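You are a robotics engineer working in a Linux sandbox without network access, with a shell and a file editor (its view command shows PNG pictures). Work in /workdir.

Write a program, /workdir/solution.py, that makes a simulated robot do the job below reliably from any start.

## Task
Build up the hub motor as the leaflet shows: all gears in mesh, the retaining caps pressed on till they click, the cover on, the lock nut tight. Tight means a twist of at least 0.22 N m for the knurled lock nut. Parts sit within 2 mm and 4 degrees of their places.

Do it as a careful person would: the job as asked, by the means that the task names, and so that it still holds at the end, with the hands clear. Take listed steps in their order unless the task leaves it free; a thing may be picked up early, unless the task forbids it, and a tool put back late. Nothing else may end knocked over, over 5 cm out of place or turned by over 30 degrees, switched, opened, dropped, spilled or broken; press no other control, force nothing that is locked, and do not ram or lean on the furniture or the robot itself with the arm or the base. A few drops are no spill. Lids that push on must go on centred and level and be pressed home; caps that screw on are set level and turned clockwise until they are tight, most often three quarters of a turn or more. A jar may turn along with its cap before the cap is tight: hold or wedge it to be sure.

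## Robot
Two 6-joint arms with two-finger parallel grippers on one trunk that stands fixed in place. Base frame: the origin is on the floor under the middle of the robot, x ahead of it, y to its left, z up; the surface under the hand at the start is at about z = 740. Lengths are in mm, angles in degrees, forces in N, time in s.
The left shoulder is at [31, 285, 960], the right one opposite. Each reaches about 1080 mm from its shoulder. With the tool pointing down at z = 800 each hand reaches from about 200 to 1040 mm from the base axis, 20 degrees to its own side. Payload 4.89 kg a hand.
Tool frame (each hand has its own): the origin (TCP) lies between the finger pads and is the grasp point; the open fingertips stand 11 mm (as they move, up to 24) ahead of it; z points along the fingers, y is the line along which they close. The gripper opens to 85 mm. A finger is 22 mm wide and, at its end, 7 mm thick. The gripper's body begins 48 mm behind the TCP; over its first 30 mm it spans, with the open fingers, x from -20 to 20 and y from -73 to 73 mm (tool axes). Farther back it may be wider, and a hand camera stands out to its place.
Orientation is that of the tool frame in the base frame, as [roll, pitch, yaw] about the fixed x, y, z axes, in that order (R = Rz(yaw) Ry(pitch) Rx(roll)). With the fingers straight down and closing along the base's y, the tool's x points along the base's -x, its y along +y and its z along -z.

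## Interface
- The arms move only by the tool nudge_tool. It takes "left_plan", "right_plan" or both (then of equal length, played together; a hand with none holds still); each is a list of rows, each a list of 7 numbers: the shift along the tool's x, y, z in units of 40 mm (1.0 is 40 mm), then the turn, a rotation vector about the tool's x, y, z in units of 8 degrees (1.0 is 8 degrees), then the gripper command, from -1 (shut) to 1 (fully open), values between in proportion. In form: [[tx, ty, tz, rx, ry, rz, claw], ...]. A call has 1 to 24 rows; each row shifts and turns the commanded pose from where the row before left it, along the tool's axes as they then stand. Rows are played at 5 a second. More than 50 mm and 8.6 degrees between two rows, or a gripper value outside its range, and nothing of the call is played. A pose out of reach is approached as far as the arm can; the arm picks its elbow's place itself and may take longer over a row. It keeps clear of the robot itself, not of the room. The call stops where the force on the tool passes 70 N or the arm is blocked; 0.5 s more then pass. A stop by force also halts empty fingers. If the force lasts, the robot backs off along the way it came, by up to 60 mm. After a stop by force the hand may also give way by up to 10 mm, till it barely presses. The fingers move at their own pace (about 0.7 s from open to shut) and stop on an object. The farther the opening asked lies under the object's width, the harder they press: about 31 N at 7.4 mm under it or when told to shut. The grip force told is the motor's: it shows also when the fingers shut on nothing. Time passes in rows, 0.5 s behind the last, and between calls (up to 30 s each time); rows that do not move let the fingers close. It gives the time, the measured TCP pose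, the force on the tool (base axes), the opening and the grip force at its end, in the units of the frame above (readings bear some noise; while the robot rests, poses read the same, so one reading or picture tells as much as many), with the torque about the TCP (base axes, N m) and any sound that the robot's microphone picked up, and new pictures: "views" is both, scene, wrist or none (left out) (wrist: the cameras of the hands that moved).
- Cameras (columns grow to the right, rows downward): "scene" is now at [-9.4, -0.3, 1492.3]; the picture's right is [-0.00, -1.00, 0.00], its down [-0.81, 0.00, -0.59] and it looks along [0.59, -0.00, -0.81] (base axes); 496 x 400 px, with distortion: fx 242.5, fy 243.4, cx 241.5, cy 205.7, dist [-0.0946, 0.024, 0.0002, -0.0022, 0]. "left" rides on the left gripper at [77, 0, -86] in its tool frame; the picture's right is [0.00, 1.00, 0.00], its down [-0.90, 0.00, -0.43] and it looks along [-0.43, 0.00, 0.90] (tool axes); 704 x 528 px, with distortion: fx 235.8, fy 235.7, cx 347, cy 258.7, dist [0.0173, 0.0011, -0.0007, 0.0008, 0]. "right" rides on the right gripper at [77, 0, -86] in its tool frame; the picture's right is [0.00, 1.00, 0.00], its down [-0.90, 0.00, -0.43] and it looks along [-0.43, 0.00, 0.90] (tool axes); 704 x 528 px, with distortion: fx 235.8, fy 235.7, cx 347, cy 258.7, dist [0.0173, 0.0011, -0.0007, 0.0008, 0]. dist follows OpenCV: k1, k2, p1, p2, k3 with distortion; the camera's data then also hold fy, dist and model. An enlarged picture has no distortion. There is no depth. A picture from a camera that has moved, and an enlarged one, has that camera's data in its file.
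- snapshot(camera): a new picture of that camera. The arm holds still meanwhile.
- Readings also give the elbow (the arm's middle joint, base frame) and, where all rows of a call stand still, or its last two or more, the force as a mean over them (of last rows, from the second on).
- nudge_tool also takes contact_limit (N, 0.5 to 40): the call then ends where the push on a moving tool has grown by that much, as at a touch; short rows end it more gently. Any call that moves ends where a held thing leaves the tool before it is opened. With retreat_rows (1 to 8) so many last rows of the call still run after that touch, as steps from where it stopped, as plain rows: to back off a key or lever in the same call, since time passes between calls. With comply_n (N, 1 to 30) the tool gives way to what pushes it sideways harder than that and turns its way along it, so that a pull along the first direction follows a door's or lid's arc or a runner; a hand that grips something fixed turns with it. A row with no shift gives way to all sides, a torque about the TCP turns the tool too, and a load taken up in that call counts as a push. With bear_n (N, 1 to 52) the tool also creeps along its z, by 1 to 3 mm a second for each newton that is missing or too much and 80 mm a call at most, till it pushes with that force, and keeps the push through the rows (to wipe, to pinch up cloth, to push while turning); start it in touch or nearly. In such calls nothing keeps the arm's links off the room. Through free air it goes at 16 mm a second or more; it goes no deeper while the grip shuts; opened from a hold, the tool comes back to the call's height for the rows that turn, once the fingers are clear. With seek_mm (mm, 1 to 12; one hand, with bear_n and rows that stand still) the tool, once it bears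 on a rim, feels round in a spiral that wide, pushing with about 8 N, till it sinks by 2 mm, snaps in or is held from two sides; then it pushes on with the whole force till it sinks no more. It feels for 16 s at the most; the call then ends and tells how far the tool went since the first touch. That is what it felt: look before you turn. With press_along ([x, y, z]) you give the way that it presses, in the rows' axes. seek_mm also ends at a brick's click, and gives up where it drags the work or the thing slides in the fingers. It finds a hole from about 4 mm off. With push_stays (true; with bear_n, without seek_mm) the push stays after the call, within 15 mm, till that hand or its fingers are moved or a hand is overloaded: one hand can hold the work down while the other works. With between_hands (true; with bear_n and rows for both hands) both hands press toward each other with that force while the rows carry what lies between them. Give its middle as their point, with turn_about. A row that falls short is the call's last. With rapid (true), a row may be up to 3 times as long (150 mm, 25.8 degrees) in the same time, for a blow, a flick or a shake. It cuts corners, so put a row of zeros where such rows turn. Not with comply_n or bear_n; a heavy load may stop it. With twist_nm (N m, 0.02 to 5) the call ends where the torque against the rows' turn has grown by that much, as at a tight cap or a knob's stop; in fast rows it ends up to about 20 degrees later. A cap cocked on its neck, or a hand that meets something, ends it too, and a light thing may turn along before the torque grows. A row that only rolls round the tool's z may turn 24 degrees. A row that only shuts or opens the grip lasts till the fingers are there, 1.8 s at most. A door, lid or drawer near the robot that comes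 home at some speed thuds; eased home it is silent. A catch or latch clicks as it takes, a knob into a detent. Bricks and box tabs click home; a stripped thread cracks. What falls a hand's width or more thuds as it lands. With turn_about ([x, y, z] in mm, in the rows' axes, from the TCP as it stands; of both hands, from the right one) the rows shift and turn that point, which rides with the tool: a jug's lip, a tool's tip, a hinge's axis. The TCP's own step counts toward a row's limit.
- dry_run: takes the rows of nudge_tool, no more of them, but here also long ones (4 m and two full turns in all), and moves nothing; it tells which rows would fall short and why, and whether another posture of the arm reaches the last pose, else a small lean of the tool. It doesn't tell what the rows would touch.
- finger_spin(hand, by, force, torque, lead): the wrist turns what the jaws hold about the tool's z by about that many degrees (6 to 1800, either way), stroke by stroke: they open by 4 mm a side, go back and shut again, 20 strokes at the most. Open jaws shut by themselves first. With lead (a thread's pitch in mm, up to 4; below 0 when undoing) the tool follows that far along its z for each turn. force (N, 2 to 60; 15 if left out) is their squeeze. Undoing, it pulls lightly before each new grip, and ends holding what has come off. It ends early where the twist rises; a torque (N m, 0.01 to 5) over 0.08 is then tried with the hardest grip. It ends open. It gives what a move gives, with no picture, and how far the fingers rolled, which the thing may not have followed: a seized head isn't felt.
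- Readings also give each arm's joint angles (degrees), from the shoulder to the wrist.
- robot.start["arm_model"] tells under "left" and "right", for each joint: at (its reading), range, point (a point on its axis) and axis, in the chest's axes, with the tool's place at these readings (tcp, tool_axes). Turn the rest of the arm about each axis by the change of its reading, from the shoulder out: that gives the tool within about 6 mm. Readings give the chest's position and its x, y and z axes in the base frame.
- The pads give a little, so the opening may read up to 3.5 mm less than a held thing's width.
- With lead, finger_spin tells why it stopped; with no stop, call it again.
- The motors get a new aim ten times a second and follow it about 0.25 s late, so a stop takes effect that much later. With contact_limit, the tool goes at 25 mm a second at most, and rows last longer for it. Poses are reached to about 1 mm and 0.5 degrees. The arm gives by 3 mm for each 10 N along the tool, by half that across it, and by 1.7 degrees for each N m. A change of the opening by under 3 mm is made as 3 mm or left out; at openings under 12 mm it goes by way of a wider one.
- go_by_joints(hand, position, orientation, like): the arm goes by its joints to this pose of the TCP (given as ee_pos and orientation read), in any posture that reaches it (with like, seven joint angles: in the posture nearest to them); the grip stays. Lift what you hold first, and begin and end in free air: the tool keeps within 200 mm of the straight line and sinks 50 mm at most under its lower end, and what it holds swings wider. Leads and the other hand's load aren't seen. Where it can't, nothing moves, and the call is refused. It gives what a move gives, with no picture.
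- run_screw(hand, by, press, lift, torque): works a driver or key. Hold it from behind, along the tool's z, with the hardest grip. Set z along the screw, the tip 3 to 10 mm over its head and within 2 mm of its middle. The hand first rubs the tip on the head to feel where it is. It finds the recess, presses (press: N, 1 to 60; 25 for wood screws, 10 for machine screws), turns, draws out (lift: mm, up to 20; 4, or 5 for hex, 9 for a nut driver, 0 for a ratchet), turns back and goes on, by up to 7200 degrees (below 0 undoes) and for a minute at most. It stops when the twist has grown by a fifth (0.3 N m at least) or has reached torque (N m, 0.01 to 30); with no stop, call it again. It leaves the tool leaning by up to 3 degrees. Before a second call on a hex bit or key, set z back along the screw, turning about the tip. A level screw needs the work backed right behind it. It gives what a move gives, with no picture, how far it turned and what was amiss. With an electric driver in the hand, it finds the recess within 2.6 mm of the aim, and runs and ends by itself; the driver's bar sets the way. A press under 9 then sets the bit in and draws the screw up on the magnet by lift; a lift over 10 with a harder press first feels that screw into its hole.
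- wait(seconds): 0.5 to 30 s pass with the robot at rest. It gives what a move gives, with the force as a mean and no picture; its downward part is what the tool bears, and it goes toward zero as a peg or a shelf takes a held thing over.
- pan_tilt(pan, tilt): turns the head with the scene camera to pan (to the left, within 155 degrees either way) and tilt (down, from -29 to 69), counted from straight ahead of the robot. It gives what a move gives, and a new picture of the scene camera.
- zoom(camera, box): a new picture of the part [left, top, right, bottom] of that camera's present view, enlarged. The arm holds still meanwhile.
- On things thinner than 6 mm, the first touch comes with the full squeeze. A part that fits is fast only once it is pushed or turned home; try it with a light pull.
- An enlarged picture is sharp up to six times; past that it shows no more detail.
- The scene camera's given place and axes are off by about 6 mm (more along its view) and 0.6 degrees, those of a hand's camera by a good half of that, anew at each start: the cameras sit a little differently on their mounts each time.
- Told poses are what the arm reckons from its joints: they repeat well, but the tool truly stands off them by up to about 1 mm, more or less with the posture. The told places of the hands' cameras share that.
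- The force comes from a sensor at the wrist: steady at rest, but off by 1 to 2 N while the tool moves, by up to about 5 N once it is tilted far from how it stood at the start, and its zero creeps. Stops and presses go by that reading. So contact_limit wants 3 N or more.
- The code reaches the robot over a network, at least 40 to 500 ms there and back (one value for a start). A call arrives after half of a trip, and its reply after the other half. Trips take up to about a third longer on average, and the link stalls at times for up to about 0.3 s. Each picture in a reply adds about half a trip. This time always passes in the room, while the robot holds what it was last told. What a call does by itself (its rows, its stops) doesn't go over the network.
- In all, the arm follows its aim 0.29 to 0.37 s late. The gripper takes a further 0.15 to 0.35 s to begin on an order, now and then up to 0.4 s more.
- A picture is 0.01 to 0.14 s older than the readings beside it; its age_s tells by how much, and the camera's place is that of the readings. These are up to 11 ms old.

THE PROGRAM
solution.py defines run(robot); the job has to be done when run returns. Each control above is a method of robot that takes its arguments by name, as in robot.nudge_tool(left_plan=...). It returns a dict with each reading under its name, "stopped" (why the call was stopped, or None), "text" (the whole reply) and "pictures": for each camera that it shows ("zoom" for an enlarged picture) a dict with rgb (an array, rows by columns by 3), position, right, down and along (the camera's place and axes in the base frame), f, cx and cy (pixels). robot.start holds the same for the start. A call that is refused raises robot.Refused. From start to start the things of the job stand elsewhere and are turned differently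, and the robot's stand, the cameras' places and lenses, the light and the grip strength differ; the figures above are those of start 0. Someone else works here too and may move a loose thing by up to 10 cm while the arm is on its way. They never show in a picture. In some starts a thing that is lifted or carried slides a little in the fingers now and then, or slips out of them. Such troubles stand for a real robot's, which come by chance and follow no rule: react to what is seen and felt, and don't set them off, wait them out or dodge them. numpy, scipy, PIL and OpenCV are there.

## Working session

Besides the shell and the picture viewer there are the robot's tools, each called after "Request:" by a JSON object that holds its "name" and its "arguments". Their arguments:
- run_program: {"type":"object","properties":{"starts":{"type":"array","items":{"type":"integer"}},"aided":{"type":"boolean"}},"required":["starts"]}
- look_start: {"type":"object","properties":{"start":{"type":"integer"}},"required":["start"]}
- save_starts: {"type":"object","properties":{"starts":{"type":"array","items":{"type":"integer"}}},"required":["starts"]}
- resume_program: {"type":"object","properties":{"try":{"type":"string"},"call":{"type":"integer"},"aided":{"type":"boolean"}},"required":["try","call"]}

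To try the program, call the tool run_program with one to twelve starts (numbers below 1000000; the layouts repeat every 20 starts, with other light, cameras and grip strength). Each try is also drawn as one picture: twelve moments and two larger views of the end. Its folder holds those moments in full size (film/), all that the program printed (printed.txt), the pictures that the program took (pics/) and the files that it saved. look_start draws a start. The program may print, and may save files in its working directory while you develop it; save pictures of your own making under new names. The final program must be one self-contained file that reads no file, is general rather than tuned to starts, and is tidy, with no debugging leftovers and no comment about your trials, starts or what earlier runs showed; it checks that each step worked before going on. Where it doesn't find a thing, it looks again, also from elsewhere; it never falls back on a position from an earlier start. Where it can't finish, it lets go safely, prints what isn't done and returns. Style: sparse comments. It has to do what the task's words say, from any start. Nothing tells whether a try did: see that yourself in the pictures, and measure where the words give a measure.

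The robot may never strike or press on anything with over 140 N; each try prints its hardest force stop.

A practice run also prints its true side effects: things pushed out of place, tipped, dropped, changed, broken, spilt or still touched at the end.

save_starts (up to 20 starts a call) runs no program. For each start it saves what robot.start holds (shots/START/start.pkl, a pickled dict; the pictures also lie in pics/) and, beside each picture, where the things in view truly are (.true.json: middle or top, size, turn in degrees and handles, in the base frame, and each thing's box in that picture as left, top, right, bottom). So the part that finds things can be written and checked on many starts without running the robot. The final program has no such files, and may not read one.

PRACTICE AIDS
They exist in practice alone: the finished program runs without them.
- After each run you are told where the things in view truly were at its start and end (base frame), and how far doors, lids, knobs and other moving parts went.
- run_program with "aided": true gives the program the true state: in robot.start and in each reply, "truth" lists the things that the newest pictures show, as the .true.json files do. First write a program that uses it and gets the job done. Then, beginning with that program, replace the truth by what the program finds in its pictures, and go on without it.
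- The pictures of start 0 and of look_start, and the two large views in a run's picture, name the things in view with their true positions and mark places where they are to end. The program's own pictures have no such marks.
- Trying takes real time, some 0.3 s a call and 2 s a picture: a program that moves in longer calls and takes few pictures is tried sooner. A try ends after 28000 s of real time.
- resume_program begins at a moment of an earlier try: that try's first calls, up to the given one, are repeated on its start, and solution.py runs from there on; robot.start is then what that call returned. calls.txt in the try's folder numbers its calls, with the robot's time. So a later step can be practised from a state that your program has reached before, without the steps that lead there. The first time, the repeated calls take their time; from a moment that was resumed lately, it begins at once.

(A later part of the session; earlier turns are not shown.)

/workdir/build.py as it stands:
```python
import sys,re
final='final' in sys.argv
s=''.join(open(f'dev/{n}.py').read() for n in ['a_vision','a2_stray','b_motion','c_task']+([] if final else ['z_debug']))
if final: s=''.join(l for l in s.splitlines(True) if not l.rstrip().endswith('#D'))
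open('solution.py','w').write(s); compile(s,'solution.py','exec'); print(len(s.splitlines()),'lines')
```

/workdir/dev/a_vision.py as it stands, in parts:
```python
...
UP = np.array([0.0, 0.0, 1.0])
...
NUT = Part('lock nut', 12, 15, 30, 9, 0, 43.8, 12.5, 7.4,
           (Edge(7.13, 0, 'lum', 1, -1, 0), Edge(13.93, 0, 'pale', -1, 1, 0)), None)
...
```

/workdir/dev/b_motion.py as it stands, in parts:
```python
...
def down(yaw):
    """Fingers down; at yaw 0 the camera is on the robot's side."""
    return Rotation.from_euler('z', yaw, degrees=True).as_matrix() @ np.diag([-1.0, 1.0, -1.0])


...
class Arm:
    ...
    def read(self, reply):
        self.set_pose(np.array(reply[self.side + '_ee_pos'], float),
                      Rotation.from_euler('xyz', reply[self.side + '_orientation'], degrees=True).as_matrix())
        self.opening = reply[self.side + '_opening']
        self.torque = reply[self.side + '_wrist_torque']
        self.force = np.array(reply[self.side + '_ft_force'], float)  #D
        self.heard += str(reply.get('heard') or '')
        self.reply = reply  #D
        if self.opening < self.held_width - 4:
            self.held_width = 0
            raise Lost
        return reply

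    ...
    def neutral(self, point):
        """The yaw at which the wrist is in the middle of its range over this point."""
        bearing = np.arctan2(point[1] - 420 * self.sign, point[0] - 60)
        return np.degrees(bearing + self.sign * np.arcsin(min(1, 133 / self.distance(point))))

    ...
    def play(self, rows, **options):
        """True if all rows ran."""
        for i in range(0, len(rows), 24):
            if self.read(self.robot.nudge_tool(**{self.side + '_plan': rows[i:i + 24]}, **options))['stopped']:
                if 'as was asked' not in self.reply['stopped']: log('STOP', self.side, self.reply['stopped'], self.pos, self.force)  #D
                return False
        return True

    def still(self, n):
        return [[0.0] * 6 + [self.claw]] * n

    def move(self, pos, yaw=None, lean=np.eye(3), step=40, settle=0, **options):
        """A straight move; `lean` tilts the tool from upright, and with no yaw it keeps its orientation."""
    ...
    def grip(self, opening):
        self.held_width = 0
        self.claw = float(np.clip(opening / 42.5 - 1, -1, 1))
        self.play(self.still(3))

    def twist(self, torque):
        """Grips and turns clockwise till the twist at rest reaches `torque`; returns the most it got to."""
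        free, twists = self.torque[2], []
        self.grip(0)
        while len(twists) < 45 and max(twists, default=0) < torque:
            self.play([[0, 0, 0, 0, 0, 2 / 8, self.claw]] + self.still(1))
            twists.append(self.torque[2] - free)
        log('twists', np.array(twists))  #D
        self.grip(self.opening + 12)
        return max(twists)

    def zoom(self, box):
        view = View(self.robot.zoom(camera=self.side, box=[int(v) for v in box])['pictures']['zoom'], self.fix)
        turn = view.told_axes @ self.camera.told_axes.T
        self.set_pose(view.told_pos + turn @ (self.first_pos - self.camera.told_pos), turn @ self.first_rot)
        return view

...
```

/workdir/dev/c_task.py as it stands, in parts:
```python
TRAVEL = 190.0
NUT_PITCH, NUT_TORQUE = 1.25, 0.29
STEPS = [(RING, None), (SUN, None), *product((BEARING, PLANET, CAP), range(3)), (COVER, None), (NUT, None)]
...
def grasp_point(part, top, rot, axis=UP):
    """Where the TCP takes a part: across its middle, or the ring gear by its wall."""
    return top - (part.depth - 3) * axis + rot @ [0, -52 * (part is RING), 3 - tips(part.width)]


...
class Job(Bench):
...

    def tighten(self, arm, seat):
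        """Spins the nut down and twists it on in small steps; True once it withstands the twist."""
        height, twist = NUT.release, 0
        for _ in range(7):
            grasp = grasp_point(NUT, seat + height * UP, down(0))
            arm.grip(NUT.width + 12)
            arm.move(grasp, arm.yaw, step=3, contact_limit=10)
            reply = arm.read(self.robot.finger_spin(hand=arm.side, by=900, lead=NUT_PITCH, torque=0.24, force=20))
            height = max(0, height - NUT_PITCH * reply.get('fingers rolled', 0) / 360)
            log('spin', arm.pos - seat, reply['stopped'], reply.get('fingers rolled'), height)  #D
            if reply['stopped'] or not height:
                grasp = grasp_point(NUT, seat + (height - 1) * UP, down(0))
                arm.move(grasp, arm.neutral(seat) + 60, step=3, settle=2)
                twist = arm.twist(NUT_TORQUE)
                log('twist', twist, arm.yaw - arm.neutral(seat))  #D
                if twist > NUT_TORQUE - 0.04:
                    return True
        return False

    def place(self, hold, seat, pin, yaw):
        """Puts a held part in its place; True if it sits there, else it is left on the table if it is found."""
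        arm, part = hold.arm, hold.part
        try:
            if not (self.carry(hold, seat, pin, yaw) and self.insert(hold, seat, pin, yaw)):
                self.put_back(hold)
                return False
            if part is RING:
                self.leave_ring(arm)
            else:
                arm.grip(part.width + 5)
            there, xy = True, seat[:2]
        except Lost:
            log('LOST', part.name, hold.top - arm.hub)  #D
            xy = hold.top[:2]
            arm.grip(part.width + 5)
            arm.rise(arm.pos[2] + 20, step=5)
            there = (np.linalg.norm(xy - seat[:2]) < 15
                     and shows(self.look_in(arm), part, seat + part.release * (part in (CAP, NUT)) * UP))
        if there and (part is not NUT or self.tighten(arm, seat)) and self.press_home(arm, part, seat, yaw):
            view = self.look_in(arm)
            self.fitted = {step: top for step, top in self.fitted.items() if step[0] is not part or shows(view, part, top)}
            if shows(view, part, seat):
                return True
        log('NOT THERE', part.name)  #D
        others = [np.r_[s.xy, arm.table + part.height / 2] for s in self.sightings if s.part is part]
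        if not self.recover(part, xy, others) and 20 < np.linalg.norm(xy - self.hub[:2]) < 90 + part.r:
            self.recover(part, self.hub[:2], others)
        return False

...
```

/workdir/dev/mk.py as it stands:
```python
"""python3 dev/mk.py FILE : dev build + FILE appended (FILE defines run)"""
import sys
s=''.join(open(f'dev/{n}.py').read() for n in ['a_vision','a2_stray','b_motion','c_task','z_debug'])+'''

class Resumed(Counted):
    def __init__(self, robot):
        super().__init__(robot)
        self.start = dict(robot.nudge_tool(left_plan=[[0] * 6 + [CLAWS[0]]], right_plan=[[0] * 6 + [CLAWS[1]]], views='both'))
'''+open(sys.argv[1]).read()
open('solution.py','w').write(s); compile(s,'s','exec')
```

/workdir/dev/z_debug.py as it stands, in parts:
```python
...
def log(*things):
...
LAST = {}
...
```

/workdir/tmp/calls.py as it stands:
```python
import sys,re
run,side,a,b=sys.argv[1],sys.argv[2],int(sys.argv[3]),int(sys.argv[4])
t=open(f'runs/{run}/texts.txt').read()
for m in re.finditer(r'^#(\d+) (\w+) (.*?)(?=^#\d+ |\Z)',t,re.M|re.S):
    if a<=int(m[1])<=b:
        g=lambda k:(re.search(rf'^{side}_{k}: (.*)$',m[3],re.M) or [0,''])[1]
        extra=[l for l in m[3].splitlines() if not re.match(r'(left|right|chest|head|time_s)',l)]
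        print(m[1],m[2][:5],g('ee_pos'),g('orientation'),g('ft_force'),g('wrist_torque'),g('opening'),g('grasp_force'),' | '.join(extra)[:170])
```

```bash
cd /workdir && for d in runs/01[2-9]_* runs/020_*; do [ -f $d/log.txt ] || continue; l=$(grep -m1 'grasp lock nut' $d/log.txt | cut -d' ' -f1); [ -z "$l" ] && continue; c=${l#\#}; f=$(grep -h -A16 "^#$((c+1)) " $d/texts.txt | grep grasp_force | sort -k2 -n | tail -1); echo "$f $d $(grep -E ' spin .*rose' $d/log.txt | head -1 | cut -d' ' -f1)"; done | sort -k2 -n | head -12
cat > dev/x_nut.py <<'E'

CLAWS = (0.05, 1)
def run(robot):
    robot = Resumed(robot)
    arm = Arm(robot, 'left'); arm.claw = 0.05
    c = np.array([557.0, 50.3, 872.1])
    def nut():
        r = robot.snapshot(camera='left')
        return [t for t in r['truth'] if 'nut' in t['name']][0]['yaw']
    def sweep(n, d, limit=9):
        arm.move(c, 0, settle=2)
        free = np.mean([arm.read(robot.wait(seconds=0.5))['left_wrist_torque'][2] for _ in range(4)]); n0 = nut()
        arm.grip(0); out = []
        for _ in range(n):
            arm.play([[0, 0, 0, 0, 0, d / 8, -1]] + arm.still(1), views='wrist')
            t = [t for t in arm.reply['truth'] if 'nut' in t['name']][0]
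            out.append(f"{t['yaw']:.0f}:{100 * (arm.torque[2] - free):.0f}")
        arm.grip(42)
        print(d, 'from', n0, ' '.join(out), 'end', nut(), arm.heard)
    def stroke(d, n, **kw):
        arm.move(c, 60, settle=2); arm.grip(0)
        arm.play([[0, 0, 0, 0, 0, d / 8, -1]] * n + arm.still(2), **kw); t = arm.torque[2]
        arm.grip(42); return f'{nut():.0f}({t:.2f})'
    def spin(**kw):
        arm.move(c, 0, settle=2)
        r = arm.read(robot.finger_spin(hand='left', **kw)); print('spin', kw, r['stopped'], r.get('fingers rolled'), r.get('strokes'), nut())
    print(nut())
    print('5x24', [stroke(5, 24) for _ in range(3)])
    print('24x5', [stroke(23, 5) for _ in range(3)])
    print('2x24', [stroke(2, 24) for _ in range(3)])
    spin(by=360, torque=0.5, force=60); spin(by=720, torque=0.5, force=60)
    sweep(16, -2)
    spin(by=360, torque=0.5, force=60); spin(by=720, torque=0.5, force=60)
    sweep(16, -2)
    print('24x5', [stroke(23, 5) for _ in range(5)])
    sweep(16, -2)
    print('5x24', [stroke(5, 24) for _ in range(5)])
E
python3 dev/mk.py dev/x_nut.py
```

```text
left_grasp_force: 22.2 runs/016_start56 #536
left_grasp_force: 22.7 runs/016_start41 #555
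left_grasp_force: 22.8 runs/016_start57 #533
left_grasp_force: 22.8 runs/019_start74 #657
left_grasp_force: 23.0 runs/012_start35 #540
left_grasp_force: 23.4 runs/016_start52 #529
left_grasp_force: 24.4 runs/016_start60 #676
left_grasp_force: 24.7 runs/020_start108 #575
left_grasp_force: 25.7 runs/020_start100 #575
left_grasp_force: 25.9 runs/015_start50 
right_grasp_force: 26.1 runs/020_start106 #576
left_grasp_force: 26.3 runs/017_start62 #620
```

Request:
{"name": "resume_program", "arguments": {"try": "020_start108", "call": 575, "aided": true}}

```text
start 108: the program ran to its end; ended at 1537 s after 199 calls; force stops 0; side effects: none; picture: runs/023_start108/film.png
truly, at the start (base frame, mm): ring gear middle [440.0, 208.0, 746.0], turned 108.0 degrees; sun gear middle [496.0, 375.0, 749.0], turned 16.0 degrees; ball bearing middle [588.0, -247.0, 746.0], turned -122.0 degrees; planet gear middle [643.0, -158.0, 747.0], turned 99.0 degrees; ball bearing middle [790.0, -285.0, 746.0], turned 165.0 degrees; planet gear middle [717.0, -68.0, 747.0], turned -99.0 degrees; ball bearing middle [629.0, -98.0, 746.0], turned -34.0 degrees; planet gear middle [692.0, 81.0, 747.0], turned 82.0 degrees; side cover middle [667.0, 243.0, 760.0], turned -105.0 degrees; retaining cap middle [495.0, -111.0, 744.0], turned 58.0 degrees; retaining cap middle [540.0, -162.0, 744.0], turned -148.0 degrees; retaining cap middle [570.0, -101.0, 744.0], turned 72.0 degrees; knurled lock nut middle [650.0, 375.0, 746.0], turned 85.0 degrees; leaflet middle [881.0, 0.0, 873.0], turned -90.0 degrees
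truly, at the end (base frame, mm): side cover middle [556.0, 50.0, 825.0], turned -105.0 degrees; knurled lock nut middle [556.0, 50.0, 852.0], turned 71.0 degrees; leaflet middle [881.0, 0.0, 873.0], turned -90.0 degrees; battery cell middle [541.0, -670.0, 781.0], turned -90.0 degrees; battery cell middle [591.0, -670.0, 781.0], turned -90.0 degrees; battery cell middle [541.0, -720.0, 781.0], turned -90.0 degrees; battery cell middle [591.0, -720.0, 781.0], turned -90.0 degrees; cell block middle [566.0, -720.0, 752.0], turned -90.0 degrees; battery cell middle [541.0, -770.0, 781.0], turned -90.0 degrees; battery cell middle [591.0, -770.0, 781.0], turned -90.0 degrees
78.0
5x24 ['77(0.16)', '76(0.12)', '76(0.10)']
24x5 ['75(0.03)', '74(0.06)', '73(-0.02)']
2x24 ['73(0.17)', '73(0.12)', '73(0.12)']
spin {'by': 360, 'torque': 0.5, 'force': 60} None 360.0 3 72.0
spin {'by': 720, 'torque': 0.5, 'force': 60} None 720.0 5 71.0
-2 from 71.0 71:-11 71:-4 71:-9 71:-14 71:-14 71:-12 72:-18 72:-14 72:-15 72:-14 72:-15 72:-13 72:-17 72:-19 72:-21 72:-24 end 72.0 
spin {'by': 360, 'torque': 0.5, 'force': 60} None 360.0 3 72.0
spin {'by': 720, 'torque': 0.5, 'force': 60} None 720.0 5 71.0
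-2 from 71.0 71:-11 71:-9 71:-6 71:-13 71:-14 71:-13 71:-10 71:-18 71:-14 72:-16 72:-11 72:-15 72:-19 72:-22 72:-17 72:-20 end 72.0 
24x5 ['72(0.03)', '72(0.15)', '71(0.10)', '71(0.18)', '71(0.09)']
-2 from 71.0 71:-10 71:-0 71:-4 71:-10 71:-9 71:-16 71:-17 71:-17 71:-13 71:-13 72:-9 72:-10 72:-19 72:-20 72:-17 72:-19 end 72.0 
5x24 ['72(0.10)', '71(0.04)', '71(0.04)', '71(0.05)', '71(0.03)']
```

```bash
cd /workdir && grep -E 'lock nut|spin|twist ' runs/020_start107/log.txt runs/016_start56/log.txt | cut -c1-150; python3 tmp/calls.py 016_start56 left 530 537 | cut -c1-200
cat > dev/x_nut.py <<'E'

CLAWS = (0.05, 1)
def run(robot):
    robot = Resumed(robot)
    arm = Arm(robot, 'left'); arm.claw = 0.05
    def truth():
        return [t for t in robot.snapshot(camera='left')['truth'] if 'nut' in t['name']][0]
    nut = lambda: truth()['yaw']
    c = np.r_[arm.pos[:2], 872.3]
    def sweep(n, d, limit=9):
        arm.move(c, 30, settle=2)
        free = np.mean([arm.read(robot.wait(seconds=0.5))['left_wrist_torque'][2] for _ in range(4)]); n0 = nut()
        arm.grip(0); out = []
        for _ in range(n):
            arm.play([[0, 0, 0, 0, 0, d / 8, -1]] + arm.still(1), views='wrist')
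            t = [t for t in arm.reply['truth'] if 'nut' in t['name']][0]
            out.append(f"{t['yaw']:.0f}:{100 * (arm.torque[2] - free):.0f}")
        arm.grip(42)
        print(d, 'from', n0, ' '.join(out), 'end', nut(), arm.heard)
    def spin(**kw):
        arm.move(c, arm.yaw, settle=2)
        r = arm.read(robot.finger_spin(hand='left', **kw)); print('spin', kw, r['stopped'], r.get('fingers rolled'), r.get('strokes'), nut())
    print(truth())
    spin(by=315, lead=1.25, force=20, torque=0.06)
    sweep(45, 1.5); sweep(30, 2)
    for _ in range(3): spin(by=720, torque=0.5, force=60)
E
python3 dev/mk.py dev/x_nut.py
```

```text
runs/020_start107/log.txt:#552 t856 hover lock nut 10.00 [-0.05 -0.26 0.00] 0.73
runs/020_start107/log.txt:#556 t862 grasp lock nut 30.00 [-0.10 0.11 13.76] sup 0.70 bias [-0.07 -0.03 -0.09]
runs/020_start107/log.txt:#561 t867 hold lock nut 30.00 [0.00 0.01 0.00] sup 1.08 
runs/020_start107/log.txt:#565 t872 hold lock nut 30.00 [-0.00 -0.02 -0.00] sup 1.12 
runs/020_start107/log.txt:#571 t939 spin [-0.33 -0.24 19.20] None 900.00 4.28
runs/020_start107/log.txt:#574 t1008 spin [-0.03 -0.14 16.40] None 900.00 1.15
runs/020_start107/log.txt:#577 t1058 spin [-0.63 0.06 14.60] the twist at the wrist rose to the torque asked for 361.00 0
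runs/020_start107/log.txt:#582 t1067 twist 0.37 56.07
runs/020_start107/log.txt:#594 t1086 inspect lock nut [-0.24 -0.06 0.00] 0.55
runs/016_start56/log.txt:#512 t817 hover lock nut 0.30 [1.38 0.68 0.00] 0.63
runs/016_start56/log.txt:#516 t822 grasp lock nut 30.00 [0.22 -0.48 14.11] sup 0.72 bias [-0.13 -0.00 -0.01]
runs/016_start56/log.txt:#521 t829 hold lock nut 30.00 [0.05 -0.00 -0.00] sup 0.97 
runs/016_start56/log.txt:#525 t834 hold lock nut 30.00 [0.07 0.00 -0.00] sup 1.04 
runs/016_start56/log.txt:#530 t897 spin [0.42 0.80 19.40] None 900.00 4.28
runs/016_start56/log.txt:#533 t965 spin [0.42 0.50 16.30] None 900.00 1.15
runs/016_start56/log.txt:#536 t1017 spin [0.72 0.90 14.40] the twist at the wrist rose to the torque asked for 372.00 0
runs/016_start56/log.txt:#584 t1077 twist 0.25 -29.92
runs/016_start56/log.txt:#594 t1092 inspect lock nut [0.51 -0.18 0.00] 0.82 ring 0.26 sun 0.87
530 finge [555.9, -49.5, 877.3] [178.9, 0.0, 1.2] [-1.3, -0.6, -0.3] [0.09, -0.19, 0.0] 45.2 0.1 fingers rolled: 900.0 | strokes: 6
531 nudge [555.9, -49.5, 877.3] [178.9, 0.0, 1.2] [-1.2, -0.6, -0.1] [0.08, -0.17, 0.02] 42.0 0.1 
532 nudge [556.0, -50.9, 876.4] [-179.7, -0.2, 1.2] [-0.1, -0.6, -0.2] [0.09, -0.02, 0.01] 42.0 0.0 
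533 finge [555.9, -49.8, 874.2] [179.7, -0.5, 1.9] [-0.7, 0.0, 0.0] [0.01, -0.12, 0.01] 45.2 0.0 fingers rolled: 900.0 | strokes: 6
534 nudge [555.9, -49.8, 874.2] [179.7, -0.5, 1.9] [-0.6, 0.0, 0.2] [0.01, -0.1, 0.01] 42.0 0.2 
535 nudge [555.9, -50.6, 873.3] [179.7, 0.0, 1.9] [0.2, 0.4, -0.1] [-0.05, 0.0, 0.01] 42.0 0.0 
536 finge [556.2, -49.4, 872.3] [-179.5, 0.1, 142.5] [-1.1, -0.6, 0.2] [0.1, -0.16, 0.01] 45.2 0.0 fingers rolled: 372.0 | strokes: 5 | stopped: the twist at the wrist rose to the torque asked for
537 nudge [555.0, -50.3, 871.5] [-179.9, 0.1, -152.7] [-0.4, -0.9, -0.3] [0.13, -0.09, 0.01] 42.0 0.0 
```

Request:
{"name": "resume_program", "arguments": {"try": "020_start108", "call": 572, "aided": true}}

```text
start 108: the program ran to its end; ended at 1317 s after 107 calls; force stops 1, the hardest at 70 N; side effects: none; picture: runs/024_start108/film.png
truly, at the start (base frame, mm): ring gear middle [440.0, 208.0, 746.0], turned 108.0 degrees; sun gear middle [496.0, 375.0, 749.0], turned 16.0 degrees; ball bearing middle [588.0, -247.0, 746.0], turned -122.0 degrees; planet gear middle [643.0, -158.0, 747.0], turned 99.0 degrees; ball bearing middle [790.0, -285.0, 746.0], turned 165.0 degrees; planet gear middle [717.0, -68.0, 747.0], turned -99.0 degrees; ball bearing middle [629.0, -98.0, 746.0], turned -34.0 degrees; planet gear middle [692.0, 81.0, 747.0], turned 82.0 degrees; side cover middle [667.0, 243.0, 760.0], turned -105.0 degrees; retaining cap middle [495.0, -111.0, 744.0], turned 58.0 degrees; retaining cap middle [540.0, -162.0, 744.0], turned -148.0 degrees; retaining cap middle [570.0, -101.0, 744.0], turned 72.0 degrees; knurled lock nut middle [650.0, 375.0, 746.0], turned 85.0 degrees; leaflet middle [881.0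, 0.0, 873.0], turned -90.0 degrees
truly, at the end (base frame, mm): side cover middle [556.0, 50.0, 825.0], turned -105.0 degrees; knurled lock nut middle [556.0, 50.0, 852.0], turned 73.0 degrees; leaflet middle [881.0, 0.0, 873.0], turned -90.0 degrees; battery cell middle [541.0, -670.0, 781.0], turned -90.0 degrees; battery cell middle [591.0, -670.0, 781.0], turned -90.0 degrees; battery cell middle [541.0, -720.0, 781.0], turned -90.0 degrees; battery cell middle [591.0, -720.0, 781.0], turned -90.0 degrees; cell block middle [566.0, -720.0, 752.0], turned -90.0 degrees; battery cell middle [541.0, -770.0, 781.0], turned -90.0 degrees; battery cell middle [591.0, -770.0, 781.0], turned -90.0 degrees
{'name': 'knurled lock nut', 'centre': [556.0, 50.0, 853.0], 'size': [30.0, 30.0, 12.0], 'yaw': 94.0, 'tilt': 0, 'foot_top_z': [847.0, 859.0]}
spin {'by': 315, 'lead': 1.25, 'force': 20, 'torque': 0.06} None 315.0 4 139.0
1.5 from 139.0 138:4 137:3 135:1 134:2 132:2 131:3 129:3 128:3 126:1 124:3 123:4 122:5 120:2 118:4 117:2 115:2 114:3 113:4 111:4 110:3 108:1 107:3 105:2 104:2 102:2 101:3 99:4 98:-0 96:3 95:5 93:3 92:3 90:2 89:2 87:4 86:5 85:8 83:12 83:13 83:6 83:7 83:12 83:13 83:12 82:16 end 82.0 
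2 from 82.0 81:18 81:12 81:12 81:8 81:12 80:20 80:16 79:20 78:18 78:18 78:12 78:12 78:14 78:8 78:11 78:8 78:11 78:16 78:20 77:12 77:11 77:11 77:12 77:8 77:14 77:16 77:16 77:14 77:16 77:18 end 76.0 
spin {'by': 720, 'torque': 0.5, 'force': 60} None 720.0 6 75.0
spin {'by': 720, 'torque': 0.5, 'force': 60} None 720.0 6 74.0
spin {'by': 720, 'torque': 0.5, 'force': 60} None 720.0 6 73.0
```

```bash
cd /workdir && python3 - <<'E'
s=open('dev/x_nut.py').read()
i=s.index("    print(truth())")
s=s[:i]+'''    def stroke(d, n, **kw):
        arm.move(c, 60, settle=2); arm.grip(0)
        arm.play([[0, 0, 0, 0, 0, d / 8, -1]] * n + arm.still(2), **kw); t = arm.torque[2]
        arm.grip(42); return f'{nut():.0f}({t:.2f})'
    c = np.array([555.5, -50.3, 872.0])
'''
open('dev/x_nut_base.py','w').write(s)
open('dev/x_nut.py','w').write(s+'''    print(truth())
    spin(by=325, lead=1.25, force=20, torque=0.06)
    sweep(34, 1.5)
    print([stroke(2, 48) for _ in range(12)])
''')
E
python3 dev/mk.py dev/x_nut.py
```

```text
(no output)
```

Request:
{"name": "resume_program", "arguments": {"try": "016_start56", "call": 533, "aided": true}}

```text
start 56: the program ran to its end; ended at 1292 s after 132 calls; force stops 0; side effects: none; picture: runs/025_start56/film.png
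truly, at the start (base frame, mm): ring gear middle [423.0, 61.0, 746.0], turned 122.0 degrees; sun gear middle [386.0, 190.0, 749.0], turned 39.0 degrees; ball bearing middle [377.0, -323.0, 746.0], turned 108.0 degrees; planet gear middle [495.0, -374.0, 747.0], turned -62.0 degrees; ball bearing middle [405.0, -257.0, 746.0], turned -143.0 degrees; planet gear middle [398.0, -66.0, 747.0], turned 81.0 degrees; ball bearing middle [616.0, -300.0, 746.0], turned 131.0 degrees; planet gear middle [722.0, -58.0, 747.0], turned 121.0 degrees; side cover middle [693.0, 54.0, 760.0], turned -91.0 degrees; retaining cap middle [393.0, -162.0, 744.0], turned -64.0 degrees; retaining cap middle [695.0, -326.0, 744.0], turned 88.0 degrees; retaining cap middle [522.0, -179.0, 744.0], turned -98.0 degrees; knurled lock nut middle [651.0, 216.0, 746.0], turned 35.0 degrees
truly, at the end (base frame, mm): side cover middle [556.0, -50.0, 825.0], turned -94.0 degrees; knurled lock nut middle [556.0, -50.0, 852.0], turned 20.0 degrees; leaflet middle [869.0, -80.0, 873.0], turned -90.0 degrees; battery cell middle [541.0, -770.0, 781.0], turned -90.0 degrees; battery cell middle [591.0, -770.0, 781.0], turned -90.0 degrees
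{'name': 'knurled lock nut', 'centre': [556.0, -50.0, 853.0], 'size': [30.0, 30.0, 12.0], 'yaw': 36.0, 'tilt': 0, 'foot_top_z': [847.0, 859.0]}
spin {'by': 325, 'lead': 1.25, 'force': 20, 'torque': 0.06} None 325.0 3 71.0
1.5 from 71.0 70:4 68:2 67:4 65:4 64:3 62:4 61:3 60:4 58:3 57:5 55:4 54:2 52:3 50:4 49:4 47:3 46:3 45:3 43:2 42:4 40:2 39:3 37:6 36:9 35:8 35:11 34:13 33:13 33:15 32:18 31:14 30:20 30:20 29:23 end 29.0 
['27(0.11)', '26(0.10)', '25(0.15)', '24(0.08)', '24(0.08)', '23(0.04)', '23(0.00)', '22(-0.03)', '22(0.05)', '21(0.06)', '21(0.05)', '20(0.09)']
```

```bash
cd /workdir && cp dev/x_nut_base.py dev/x_nut.py && cat >> dev/x_nut.py <<'E'
    c = np.array([606.3, -49.7, 872.1])
    print(nut())
    for lim in (0.3, 0.36, 0.42, 0.42, 0.5, 0.5):
        arm.move(c, 60, settle=2); arm.grip(0)
        done = arm.play([[0, 0, 0, 0, 0, 2 / 8, -1]] * 48, twist_nm=lim); y = arm.yaw; t = arm.torque[2]
        arm.grip(42); print(lim, done, round(60 - y), t, nut(), end=' | ')
    print([stroke(2, 48) for _ in range(16)], arm.heard)
E
python3 dev/mk.py dev/x_nut.py
```

```text
(no output)
```

Request:
{"name": "resume_program", "arguments": {"try": "020_start107", "call": 577, "aided": true}}

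```text
start 107: the program ran to its end; ended at 1423 s after 144 calls; force stops 0; side effects: none; picture: runs/026_start107/film.png
truly, at the start (base frame, mm): ring gear middle [403.0, 178.0, 746.0], turned 9.0 degrees; sun gear middle [646.0, 109.0, 749.0], turned 153.0 degrees; ball bearing middle [452.0, 62.0, 746.0], turned -8.0 degrees; planet gear middle [647.0, -197.0, 747.0], turned -79.0 degrees; ball bearing middle [701.0, -292.0, 746.0], turned -122.0 degrees; planet gear middle [755.0, -228.0, 747.0], turned -101.0 degrees; ball bearing middle [721.0, -100.0, 746.0], turned 97.0 degrees; planet gear middle [452.0, -204.0, 747.0], turned 32.0 degrees; side cover middle [746.0, 231.0, 760.0], turned 74.0 degrees; retaining cap middle [447.0, -132.0, 744.0], turned 80.0 degrees; retaining cap middle [779.0, -333.0, 744.0], turned -123.0 degrees; retaining cap middle [504.0, -407.0, 744.0], turned -75.0 degrees; knurled lock nut middle [702.0, 61.0, 746.0], turned 10.0 degrees
truly, at the end (base frame, mm): side cover middle [606.0, -49.0, 825.0], turned 74.0 degrees; knurled lock nut middle [606.0, -50.0, 852.0], turned -30.0 degrees; leaflet middle [925.0, -103.0, 873.0], turned -91.0 degrees; battery cell middle [591.0, -770.0, 781.0], turned -90.0 degrees
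-7.0
0.3 False 3 -0.29 -8.0 | 0.36 False 10 -0.19 -11.0 | 0.42 False 11 -0.4 -11.0 | 0.42 False 12 -0.23 -12.0 | 0.5 False 15 -0.33 -13.0 | 0.5 False 16 -0.27 -14.0 | ['-16(0.08)', '-17(0.10)', '-19(0.28)', '-20(0.08)', '-21(0.11)', '-22(0.13)', '-23(0.14)', '-24(0.08)', '-25(0.09)', '-26(0.00)', '-27(0.12)', '-27(0.04)', '-28(0.27)', '-29(0.23)', '-29(0.12)', '-30(-0.04)']
```

```bash
cd /workdir && python3 - <<'E'
def rep(a,b,n=1):
    global s
    assert s.count(a)==n,(a,s.count(a))
    s=s.replace(a,b)
s=open('dev/b_motion.py').read()
a=s.index("    def twist("); b=s.index("    def zoom(")
s=s[:a]+'''    def wring(self, limit):
        """One slow clockwise stroke with the hardest grip; True if the twist has reached the limit."""
        opening = self.opening
        self.grip(0)
        reached = not self.play([[0, 0, 0, 0, 0, 0.25, self.claw]] * 48, twist_nm=limit)
        self.grip(opening)
        return reached

'''+s[b:]
rep("        self.torque = reply[self.side + '_wrist_torque']\n","        self.torque = reply[self.side + '_wrist_torque']  #D\n")
open('dev/b_motion.py','w').write(s)
s=open('dev/c_task.py').read()
rep("NUT_PITCH, NUT_TORQUE = 1.25, 0.29","NUT_PITCH, NUT_SNUG, NUT_LIMIT = 1.25, 0.24, 0.6")
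a=s.index("    def tighten("); b=s.index("    def place(")
s=s[:a]+'''    def tighten(self, arm, seat):
        """Spins the nut down till it withstands the twist, and wrings it on from there; True if it did."""
        height = NUT.release
        for _ in range(8):
            arm.grip(NUT.width + 12)
            arm.move(grasp_point(NUT, seat + height * UP, down(0)), arm.yaw, step=3, contact_limit=10)
            reply = arm.read(self.robot.finger_spin(hand=arm.side, by=900, lead=NUT_PITCH, torque=NUT_SNUG, force=20))
            height = max(0, height - NUT_PITCH * reply.get('fingers rolled', 0) / 360)
            log('spin', arm.pos - seat, reply['stopped'], reply.get('fingers rolled'), height)  #D
            if reply['stopped'] and height < 1.5:
                break
        if not reply['stopped']:
            return False
        # The wrist feels the peaks of the knurl's chatter, while the nut follows slipping pads only bit by bit.
        arm.grip(NUT.width + 12)
        for _ in range(12):
            arm.move(grasp_point(NUT, seat - UP, down(0)), arm.neutral(seat) + 48, settle=2)
            NUTLOG(arm)  #D
            if arm.wring(NUT_LIMIT):
                break
        NUTLOG(arm)  #D
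        return True

'''+s[b:]
open('dev/c_task.py','w').write(s)
open('dev/z_debug.py','a').write('''

def NUTLOG(arm):
    if LAST.get('aided'):
        log('nut yaw', [t['yaw'] for t in arm.robot.snapshot(camera=arm.side)['truth'] if 'nut' in t['name']], arm.opening)
''')
s=open('dev/z_debug.py').read()
rep("def run(robot):\n","def run(robot):\n    LAST['aided'] = 'truth' in robot.start\n")
open('dev/z_debug.py','w').write(s)
E
python3 build.py
```

```text
1289 lines
```

Request:
{"name": "run_program", "arguments": {"starts": [41,57,112,113,114,115,116,117,118,119], "aided": true}}

```text
start 41: the program ran to its end; ended at 1351 s after 672 calls; force stops 0; side effects: none; picture: runs/027_start41/film.png
truly, at the start (base frame, mm): ring gear middle [479.0, 21.0, 746.0], turned -107.0 degrees; sun gear middle [601.0, 221.0, 749.0], turned 173.0 degrees; ball bearing middle [723.0, -218.0, 746.0], turned -124.0 degrees; planet gear middle [799.0, 5.0, 747.0], turned 97.0 degrees; ball bearing middle [717.0, -290.0, 746.0], turned 143.0 degrees; planet gear middle [786.0, -232.0, 747.0], turned 57.0 degrees; ball bearing middle [768.0, -386.0, 746.0], turned 19.0 degrees; planet gear middle [542.0, -203.0, 747.0], turned -110.0 degrees; side cover middle [767.0, 163.0, 760.0], turned -68.0 degrees; retaining cap middle [481.0, -274.0, 744.0], turned 79.0 degrees; retaining cap middle [497.0, -383.0, 744.0], turned -157.0 degrees; retaining cap middle [782.0, -66.0, 744.0], turned -27.0 degrees; knurled lock nut middle [666.0, 307.0, 746.0], turned -170.0 degrees
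truly, at the end (base frame, mm): side cover middle [656.0, -50.0, 825.0], turned -68.0 degrees; knurled lock nut middle [656.0, -50.0, 852.0], turned 173.0 degrees
The hub motor is built up.

start 57: the program ran to its end; ended at 1315 s after 668 calls; force stops 0; side effects: none; picture: runs/027_start57/film.png
truly, at the start (base frame, mm): ring gear middle [499.0, 126.0, 746.0], turned 176.0 degrees; sun gear middle [541.0, 390.0, 749.0], turned 155.0 degrees; ball bearing middle [785.0, -305.0, 746.0], turned -115.0 degrees; planet gear middle [679.0, -284.0, 747.0], turned 99.0 degrees; ball bearing middle [417.0, -70.0, 746.0], turned 152.0 degrees; planet gear middle [595.0, -257.0, 747.0], turned -41.0 degrees; ball bearing middle [673.0, -150.0, 746.0], turned -179.0 degrees; planet gear middle [586.0, -140.0, 747.0], turned -82.0 degrees; side cover middle [690.0, 174.0, 760.0], turned -87.0 degrees; retaining cap middle [489.0, -103.0, 744.0], turned -179.0 degrees; retaining cap middle [723.0, 33.0, 744.0], turned 28.0 degrees; retaining cap middle [356.0, -116.0, 744.0], turned -158.0 degrees; knurled lock nut middle [603.0, 340.0, 746.0], turned 158.0 degrees
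truly, at the end (base frame, mm): side cover middle [557.0, 0.0, 825.0], turned -87.0 degrees; knurled lock nut middle [556.0, 0.0, 852.0], turned 140.0 degrees; battery cell middle [541.0, -720.0, 781.0], turned -90.0 degrees; battery cell middle [591.0, -720.0, 781.0], turned -90.0 degrees; battery cell middle [541.0, -770.0, 781.0], turned -90.0 degrees; battery cell middle [591.0, -770.0, 781.0], turned -90.0 degrees
The hub motor is built up.

start 112: the program ran to its end; ended at 1555 s after 693 calls; force stops 0; side effects: none; picture: runs/027_start112/film.png
truly, at the start (base frame, mm): ring gear middle [591.0, 220.0, 746.0], turned -90.0 degrees; sun gear middle [449.0, 165.0, 749.0], turned 105.0 degrees; ball bearing middle [592.0, -227.0, 746.0], turned -14.0 degrees; planet gear middle [690.0, -44.0, 747.0], turned -156.0 degrees; ball bearing middle [727.0, -162.0, 746.0], turned -126.0 degrees; planet gear middle [485.0, -36.0, 747.0], turned 115.0 degrees; ball bearing middle [591.0, -143.0, 746.0], turned 149.0 degrees; planet gear middle [584.0, -83.0, 747.0], turned 139.0 degrees; side cover middle [743.0, 236.0, 760.0], turned -102.0 degrees; retaining cap middle [783.0, -251.0, 744.0], turned -23.0 degrees; retaining cap middle [655.0, -203.0, 744.0], turned -167.0 degrees; retaining cap middle [651.0, -264.0, 744.0], turned -49.0 degrees; knurled lock nut middle [749.0, 56.0, 746.0], turned -168.0 degrees; battery cell middle [641.0, -670.0, 781.0], turned -90.0 degrees; battery cell middle [591.0, -670.0, 781.0], turned -90.0 degrees; battery cell middle [641.0, -720.0, 781.0], turned -90.0 degrees
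truly, at the end (base frame, mm): side cover middle [606.0, 50.0, 825.0], turned -102.0 degrees; knurled lock nut middle [606.0, 50.0, 852.0], turned 177.0 degrees; battery cell middle [591.0, -670.0, 781.0], turned -90.0 degrees; battery cell middle [641.0, -670.0, 781.0], turned -90.0 degrees; battery cell middle [591.0, -720.0, 781.0], turned -90.0 degrees; battery cell middle [641.0, -720.0, 781.0], turned -90.0 degrees; cell block middle [616.0, -720.0, 752.0], turned -90.0 degrees; battery cell middle [591.0, -770.0, 781.0], turned -90.0 degrees
The hub motor is built up.

start 113: the program ran to its end; ended at 1476 s after 715 calls; force stops 0; side effects: none; picture: runs/027_start113/film.png
truly, at the start (base frame, mm): ring gear middle [608.0, 195.0, 746.0], turned 142.0 degrees; sun gear middle [524.0, -11.0, 749.0], turned 3.0 degrees; ball bearing middle [562.0, -254.0, 746.0], turned -20.0 degrees; planet gear middle [575.0, -180.0, 747.0], turned 62.0 degrees; ball bearing middle [722.0, -406.0, 746.0], turned 113.0 degrees; planet gear middle [642.0, -226.0, 747.0], turned -27.0 degrees; ball bearing middle [713.0, -204.0, 746.0], turned 110.0 degrees; planet gear middle [721.0, -345.0, 747.0], turned 76.0 degrees; side cover middle [774.0, 229.0, 760.0], turned -7.0 degrees; retaining cap middle [667.0, 83.0, 744.0], turned 75.0 degrees; retaining cap middle [777.0, -35.0, 744.0], turned 117.0 degrees; retaining cap middle [783.0, -409.0, 744.0], turned 135.0 degrees; knurled lock nut middle [748.0, 80.0, 746.0], turned 96.0 degrees
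truly, at the end (base frame, mm): side cover middle [656.0, -49.0, 825.0], turned -7.0 degrees; knurled lock nut middle [656.0, -50.0, 852.0], turned 66.0 degrees
The hub motor is built up.

start 114: the program ran to its end; ended at 1484 s after 706 calls; force stops 0; side effects: none; picture: runs/027_start114/film.png
truly, at the start (base frame, mm): ring gear middle [378.0, 120.0, 746.0], turned 141.0 degrees; sun gear middle [541.0, 343.0, 749.0], turned 63.0 degrees; ball bearing middle [538.0, -336.0, 746.0], turned -20.0 degrees; planet gear middle [686.0, -36.0, 747.0], turned -136.0 degrees; ball bearing middle [643.0, -334.0, 746.0], turned 159.0 degrees; planet gear middle [656.0, -175.0, 747.0], turned 136.0 degrees; ball bearing middle [724.0, -222.0, 746.0], turned -41.0 degrees; planet gear middle [462.0, -139.0, 747.0], turned -142.0 degrees; side cover middle [657.0, 184.0, 760.0], turned -83.0 degrees; retaining cap middle [607.0, -279.0, 744.0], turned 93.0 degrees; retaining cap middle [351.0, -92.0, 744.0], turned -78.0 degrees; retaining cap middle [528.0, -184.0, 744.0], turned 159.0 degrees; knurled lock nut middle [647.0, 365.0, 746.0], turned -41.0 degrees; leaflet middle [870.0, -40.0, 873.0], turned -90.0 degrees; battery cell middle [591.0, -720.0, 781.0], turned -90.0 degrees
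truly, at the end (base frame, mm): side cover middle [556.0, 0.0, 825.0], turned -82.0 degrees; knurled lock nut middle [556.0, 0.0, 852.0], turned -64.0 degrees; battery cell middle [541.0, -720.0, 781.0], turned -90.0 degrees; battery cell middle [591.0, -720.0, 781.0], turned -90.0 degrees; battery cell middle [541.0, -770.0, 781.0], turned -90.0 degrees; battery cell middle [591.0, -770.0, 781.0], turned -90.0 degrees
The hub motor is built up.

start 115: the program ran to its end; ended at 1398 s after 681 calls; force stops 0; side effects: none; picture: runs/027_start115/film.png
truly, at the start (base frame, mm): ring gear middle [605.0, 427.0, 746.0], turned -175.0 degrees; sun gear middle [502.0, 306.0, 749.0], turned -13.0 degrees; ball bearing middle [655.0, -248.0, 746.0], turned -136.0 degrees; planet gear middle [809.0, -27.0, 747.0], turned -2.0 degrees; ball bearing middle [811.0, -115.0, 746.0], turned 20.0 degrees; planet gear middle [695.0, -105.0, 747.0], turned 32.0 degrees; ball bearing middle [854.0, -255.0, 746.0], turned -28.0 degrees; planet gear middle [607.0, -311.0, 747.0], turned -76.0 degrees; side cover middle [750.0, 274.0, 760.0], turned 83.0 degrees; retaining cap middle [757.0, -114.0, 744.0], turned 79.0 degrees; retaining cap middle [500.0, -182.0, 744.0], turned -34.0 degrees; retaining cap middle [777.0, 117.0, 744.0], turned 74.0 degrees; knurled lock nut middle [648.0, 163.0, 746.0], turned 51.0 degrees
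truly, at the end (base frame, mm): side cover middle [656.0, 50.0, 825.0], turned 83.0 degrees; knurled lock nut middle [656.0, 50.0, 852.0], turned 115.0 degrees; battery cell middle [641.0, -670.0, 781.0], turned -90.0 degrees; battery cell middle [691.0, -670.0, 781.0], turned -90.0 degrees; battery cell middle [641.0, -720.0, 781.0], turned -90.0 degrees
The hub motor is built up.

start 116: the program ran to its end; ended at 1484 s after 715 calls; force stops 0; side effects: none; picture: runs/027_start116/film.png
truly, at the start (base frame, mm): ring gear middle [423.0, 61.0, 746.0], turned 122.0 degrees; sun gear middle [386.0, 190.0, 749.0], turned 39.0 degrees; ball bearing middle [377.0, -323.0, 746.0], turned 108.0 degrees; planet gear middle [495.0, -374.0, 747.0], turned -62.0 degrees; ball bearing middle [405.0, -257.0, 746.0], turned -143.0 degrees; planet gear middle [398.0, -66.0, 747.0], turned 81.0 degrees; ball bearing middle [616.0, -300.0, 746.0], turned 131.0 degrees; planet gear middle [722.0, -58.0, 747.0], turned 121.0 degrees; side cover middle [693.0, 54.0, 760.0], turned -91.0 degrees; retaining cap middle [393.0, -162.0, 744.0], turned -64.0 degrees; retaining cap middle [695.0, -326.0, 744.0], turned 88.0 degrees; retaining cap middle [522.0, -179.0, 744.0], turned -98.0 degrees; knurled lock nut middle [651.0, 216.0, 746.0], turned 35.0 degrees; leaflet middle [869.0, -80.0, 873.0], turned -90.0 degrees
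truly, at the end (base frame, mm): side cover middle [557.0, -50.0, 825.0], turned -91.0 degrees; knurled lock nut middle [556.0, -50.0, 852.0], turned 19.0 degrees; battery cell middle [541.0, -770.0, 781.0], turned -90.0 degrees; battery cell middle [591.0, -770.0, 781.0], turned -90.0 degrees
The hub motor is built up.

start 117: the program ran to its end; ended at 1511 s after 659 calls; force stops 0; side effects: none; picture: runs/027_start117/film.png
truly, at the start (base frame, mm): ring gear middle [499.0, 126.0, 746.0], turned 176.0 degrees; sun gear middle [541.0, 390.0, 749.0], turned 155.0 degrees; ball bearing middle [785.0, -305.0, 746.0], turned -115.0 degrees; planet gear middle [679.0, -284.0, 747.0], turned 99.0 degrees; ball bearing middle [417.0, -70.0, 746.0], turned 152.0 degrees; planet gear middle [595.0, -257.0, 747.0], turned -41.0 degrees; ball bearing middle [673.0, -150.0, 746.0], turned -179.0 degrees; planet gear middle [586.0, -140.0, 747.0], turned -82.0 degrees; side cover middle [690.0, 174.0, 760.0], turned -87.0 degrees; retaining cap middle [489.0, -103.0, 744.0], turned -179.0 degrees; retaining cap middle [723.0, 33.0, 744.0], turned 28.0 degrees; retaining cap middle [356.0, -116.0, 744.0], turned -158.0 degrees; knurled lock nut middle [603.0, 340.0, 746.0], turned 158.0 degrees
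truly, at the end (base frame, mm): side cover middle [557.0, 0.0, 825.0], turned -87.0 degrees; knurled lock nut middle [556.0, 0.0, 852.0], turned 132.0 degrees; battery cell middle [541.0, -720.0, 781.0], turned -90.0 degrees; battery cell middle [591.0, -720.0, 781.0], turned -90.0 degrees; battery cell middle [541.0, -770.0, 781.0], turned -90.0 degrees; battery cell middle [591.0, -770.0, 781.0], turned -90.0 degrees
The hub motor is built up.

start 118: the program ran to its end; ended at 1652 s after 678 calls; force stops 0; side effects: none; picture: runs/027_start118/film.png
truly, at the start (base frame, mm): ring gear middle [529.0, 431.0, 746.0], turned -68.0 degrees; sun gear middle [701.0, 73.0, 749.0], turned -75.0 degrees; ball bearing middle [606.0, -177.0, 746.0], turned -27.0 degrees; planet gear middle [690.0, -35.0, 747.0], turned -33.0 degrees; ball bearing middle [739.0, -205.0, 746.0], turned 69.0 degrees; planet gear middle [383.0, 23.0, 747.0], turned 142.0 degrees; ball bearing middle [585.0, -311.0, 746.0], turned 63.0 degrees; planet gear middle [613.0, -115.0, 747.0], turned 90.0 degrees; side cover middle [653.0, 219.0, 760.0], turned -97.0 degrees; retaining cap middle [513.0, 166.0, 744.0], turned -20.0 degrees; retaining cap middle [494.0, -122.0, 744.0], turned -9.0 degrees; retaining cap middle [499.0, -195.0, 744.0], turned -57.0 degrees; knurled lock nut middle [533.0, 215.0, 746.0], turned 8.0 degrees
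truly, at the end (base frame, mm): side cover middle [557.0, 50.0, 825.0], turned -97.0 degrees; knurled lock nut middle [556.0, 50.0, 852.0], turned -18.0 degrees; battery cell middle [541.0, -670.0, 781.0], turned -90.0 degrees; battery cell middle [591.0, -670.0, 781.0], turned -90.0 degrees; battery cell middle [541.0, -720.0, 781.0], turned -90.0 degrees; battery cell middle [591.0, -720.0, 781.0], turned -90.0 degrees; cell block middle [566.0, -720.0, 752.0], turned -90.0 degrees; battery cell middle [541.0, -770.0, 781.0], turned -90.0 degrees; battery cell middle [591.0, -770.0, 781.0], turned -90.0 degrees
The hub motor is built up.

start 119: the program ran to its end; ended at 1395 s after 657 calls; force stops 0; side effects: none; picture: runs/027_start119/film.png
truly, at the start (base frame, mm): ring gear middle [432.0, 185.0, 746.0], turned -107.0 degrees; sun gear middle [565.0, 338.0, 749.0], turned 153.0 degrees; ball bearing middle [556.0, -189.0, 746.0], turned -47.0 degrees; planet gear middle [779.0, 25.0, 747.0], turned 153.0 degrees; ball bearing middle [633.0, -60.0, 746.0], turned -73.0 degrees; planet gear middle [589.0, 147.0, 747.0], turned -100.0 degrees; ball bearing middle [659.0, -167.0, 746.0], turned -108.0 degrees; planet gear middle [716.0, -40.0, 747.0], turned -102.0 degrees; side cover middle [730.0, 218.0, 760.0], turned -87.0 degrees; retaining cap middle [735.0, -269.0, 744.0], turned 155.0 degrees; retaining cap middle [685.0, -283.0, 744.0], turned 155.0 degrees; retaining cap middle [786.0, -117.0, 744.0], turned -49.0 degrees; knurled lock nut middle [601.0, 216.0, 746.0], turned 39.0 degrees
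truly, at the end (base frame, mm): side cover middle [606.0, 51.0, 825.0], turned -87.0 degrees; knurled lock nut middle [606.0, 50.0, 852.0], turned 25.0 degrees; battery cell middle [591.0, -670.0, 781.0], turned -90.0 degrees; battery cell middle [641.0, -670.0, 781.0], turned -90.0 degrees; battery cell middle [591.0, -720.0, 781.0], turned -90.0 degrees; battery cell middle [641.0, -720.0, 781.0], turned -90.0 degrees; cell block middle [616.0, -720.0, 752.0], turned -90.0 degrees; battery cell middle [591.0, -770.0, 781.0], turned -90.0 degrees
The hub motor is built up.
```

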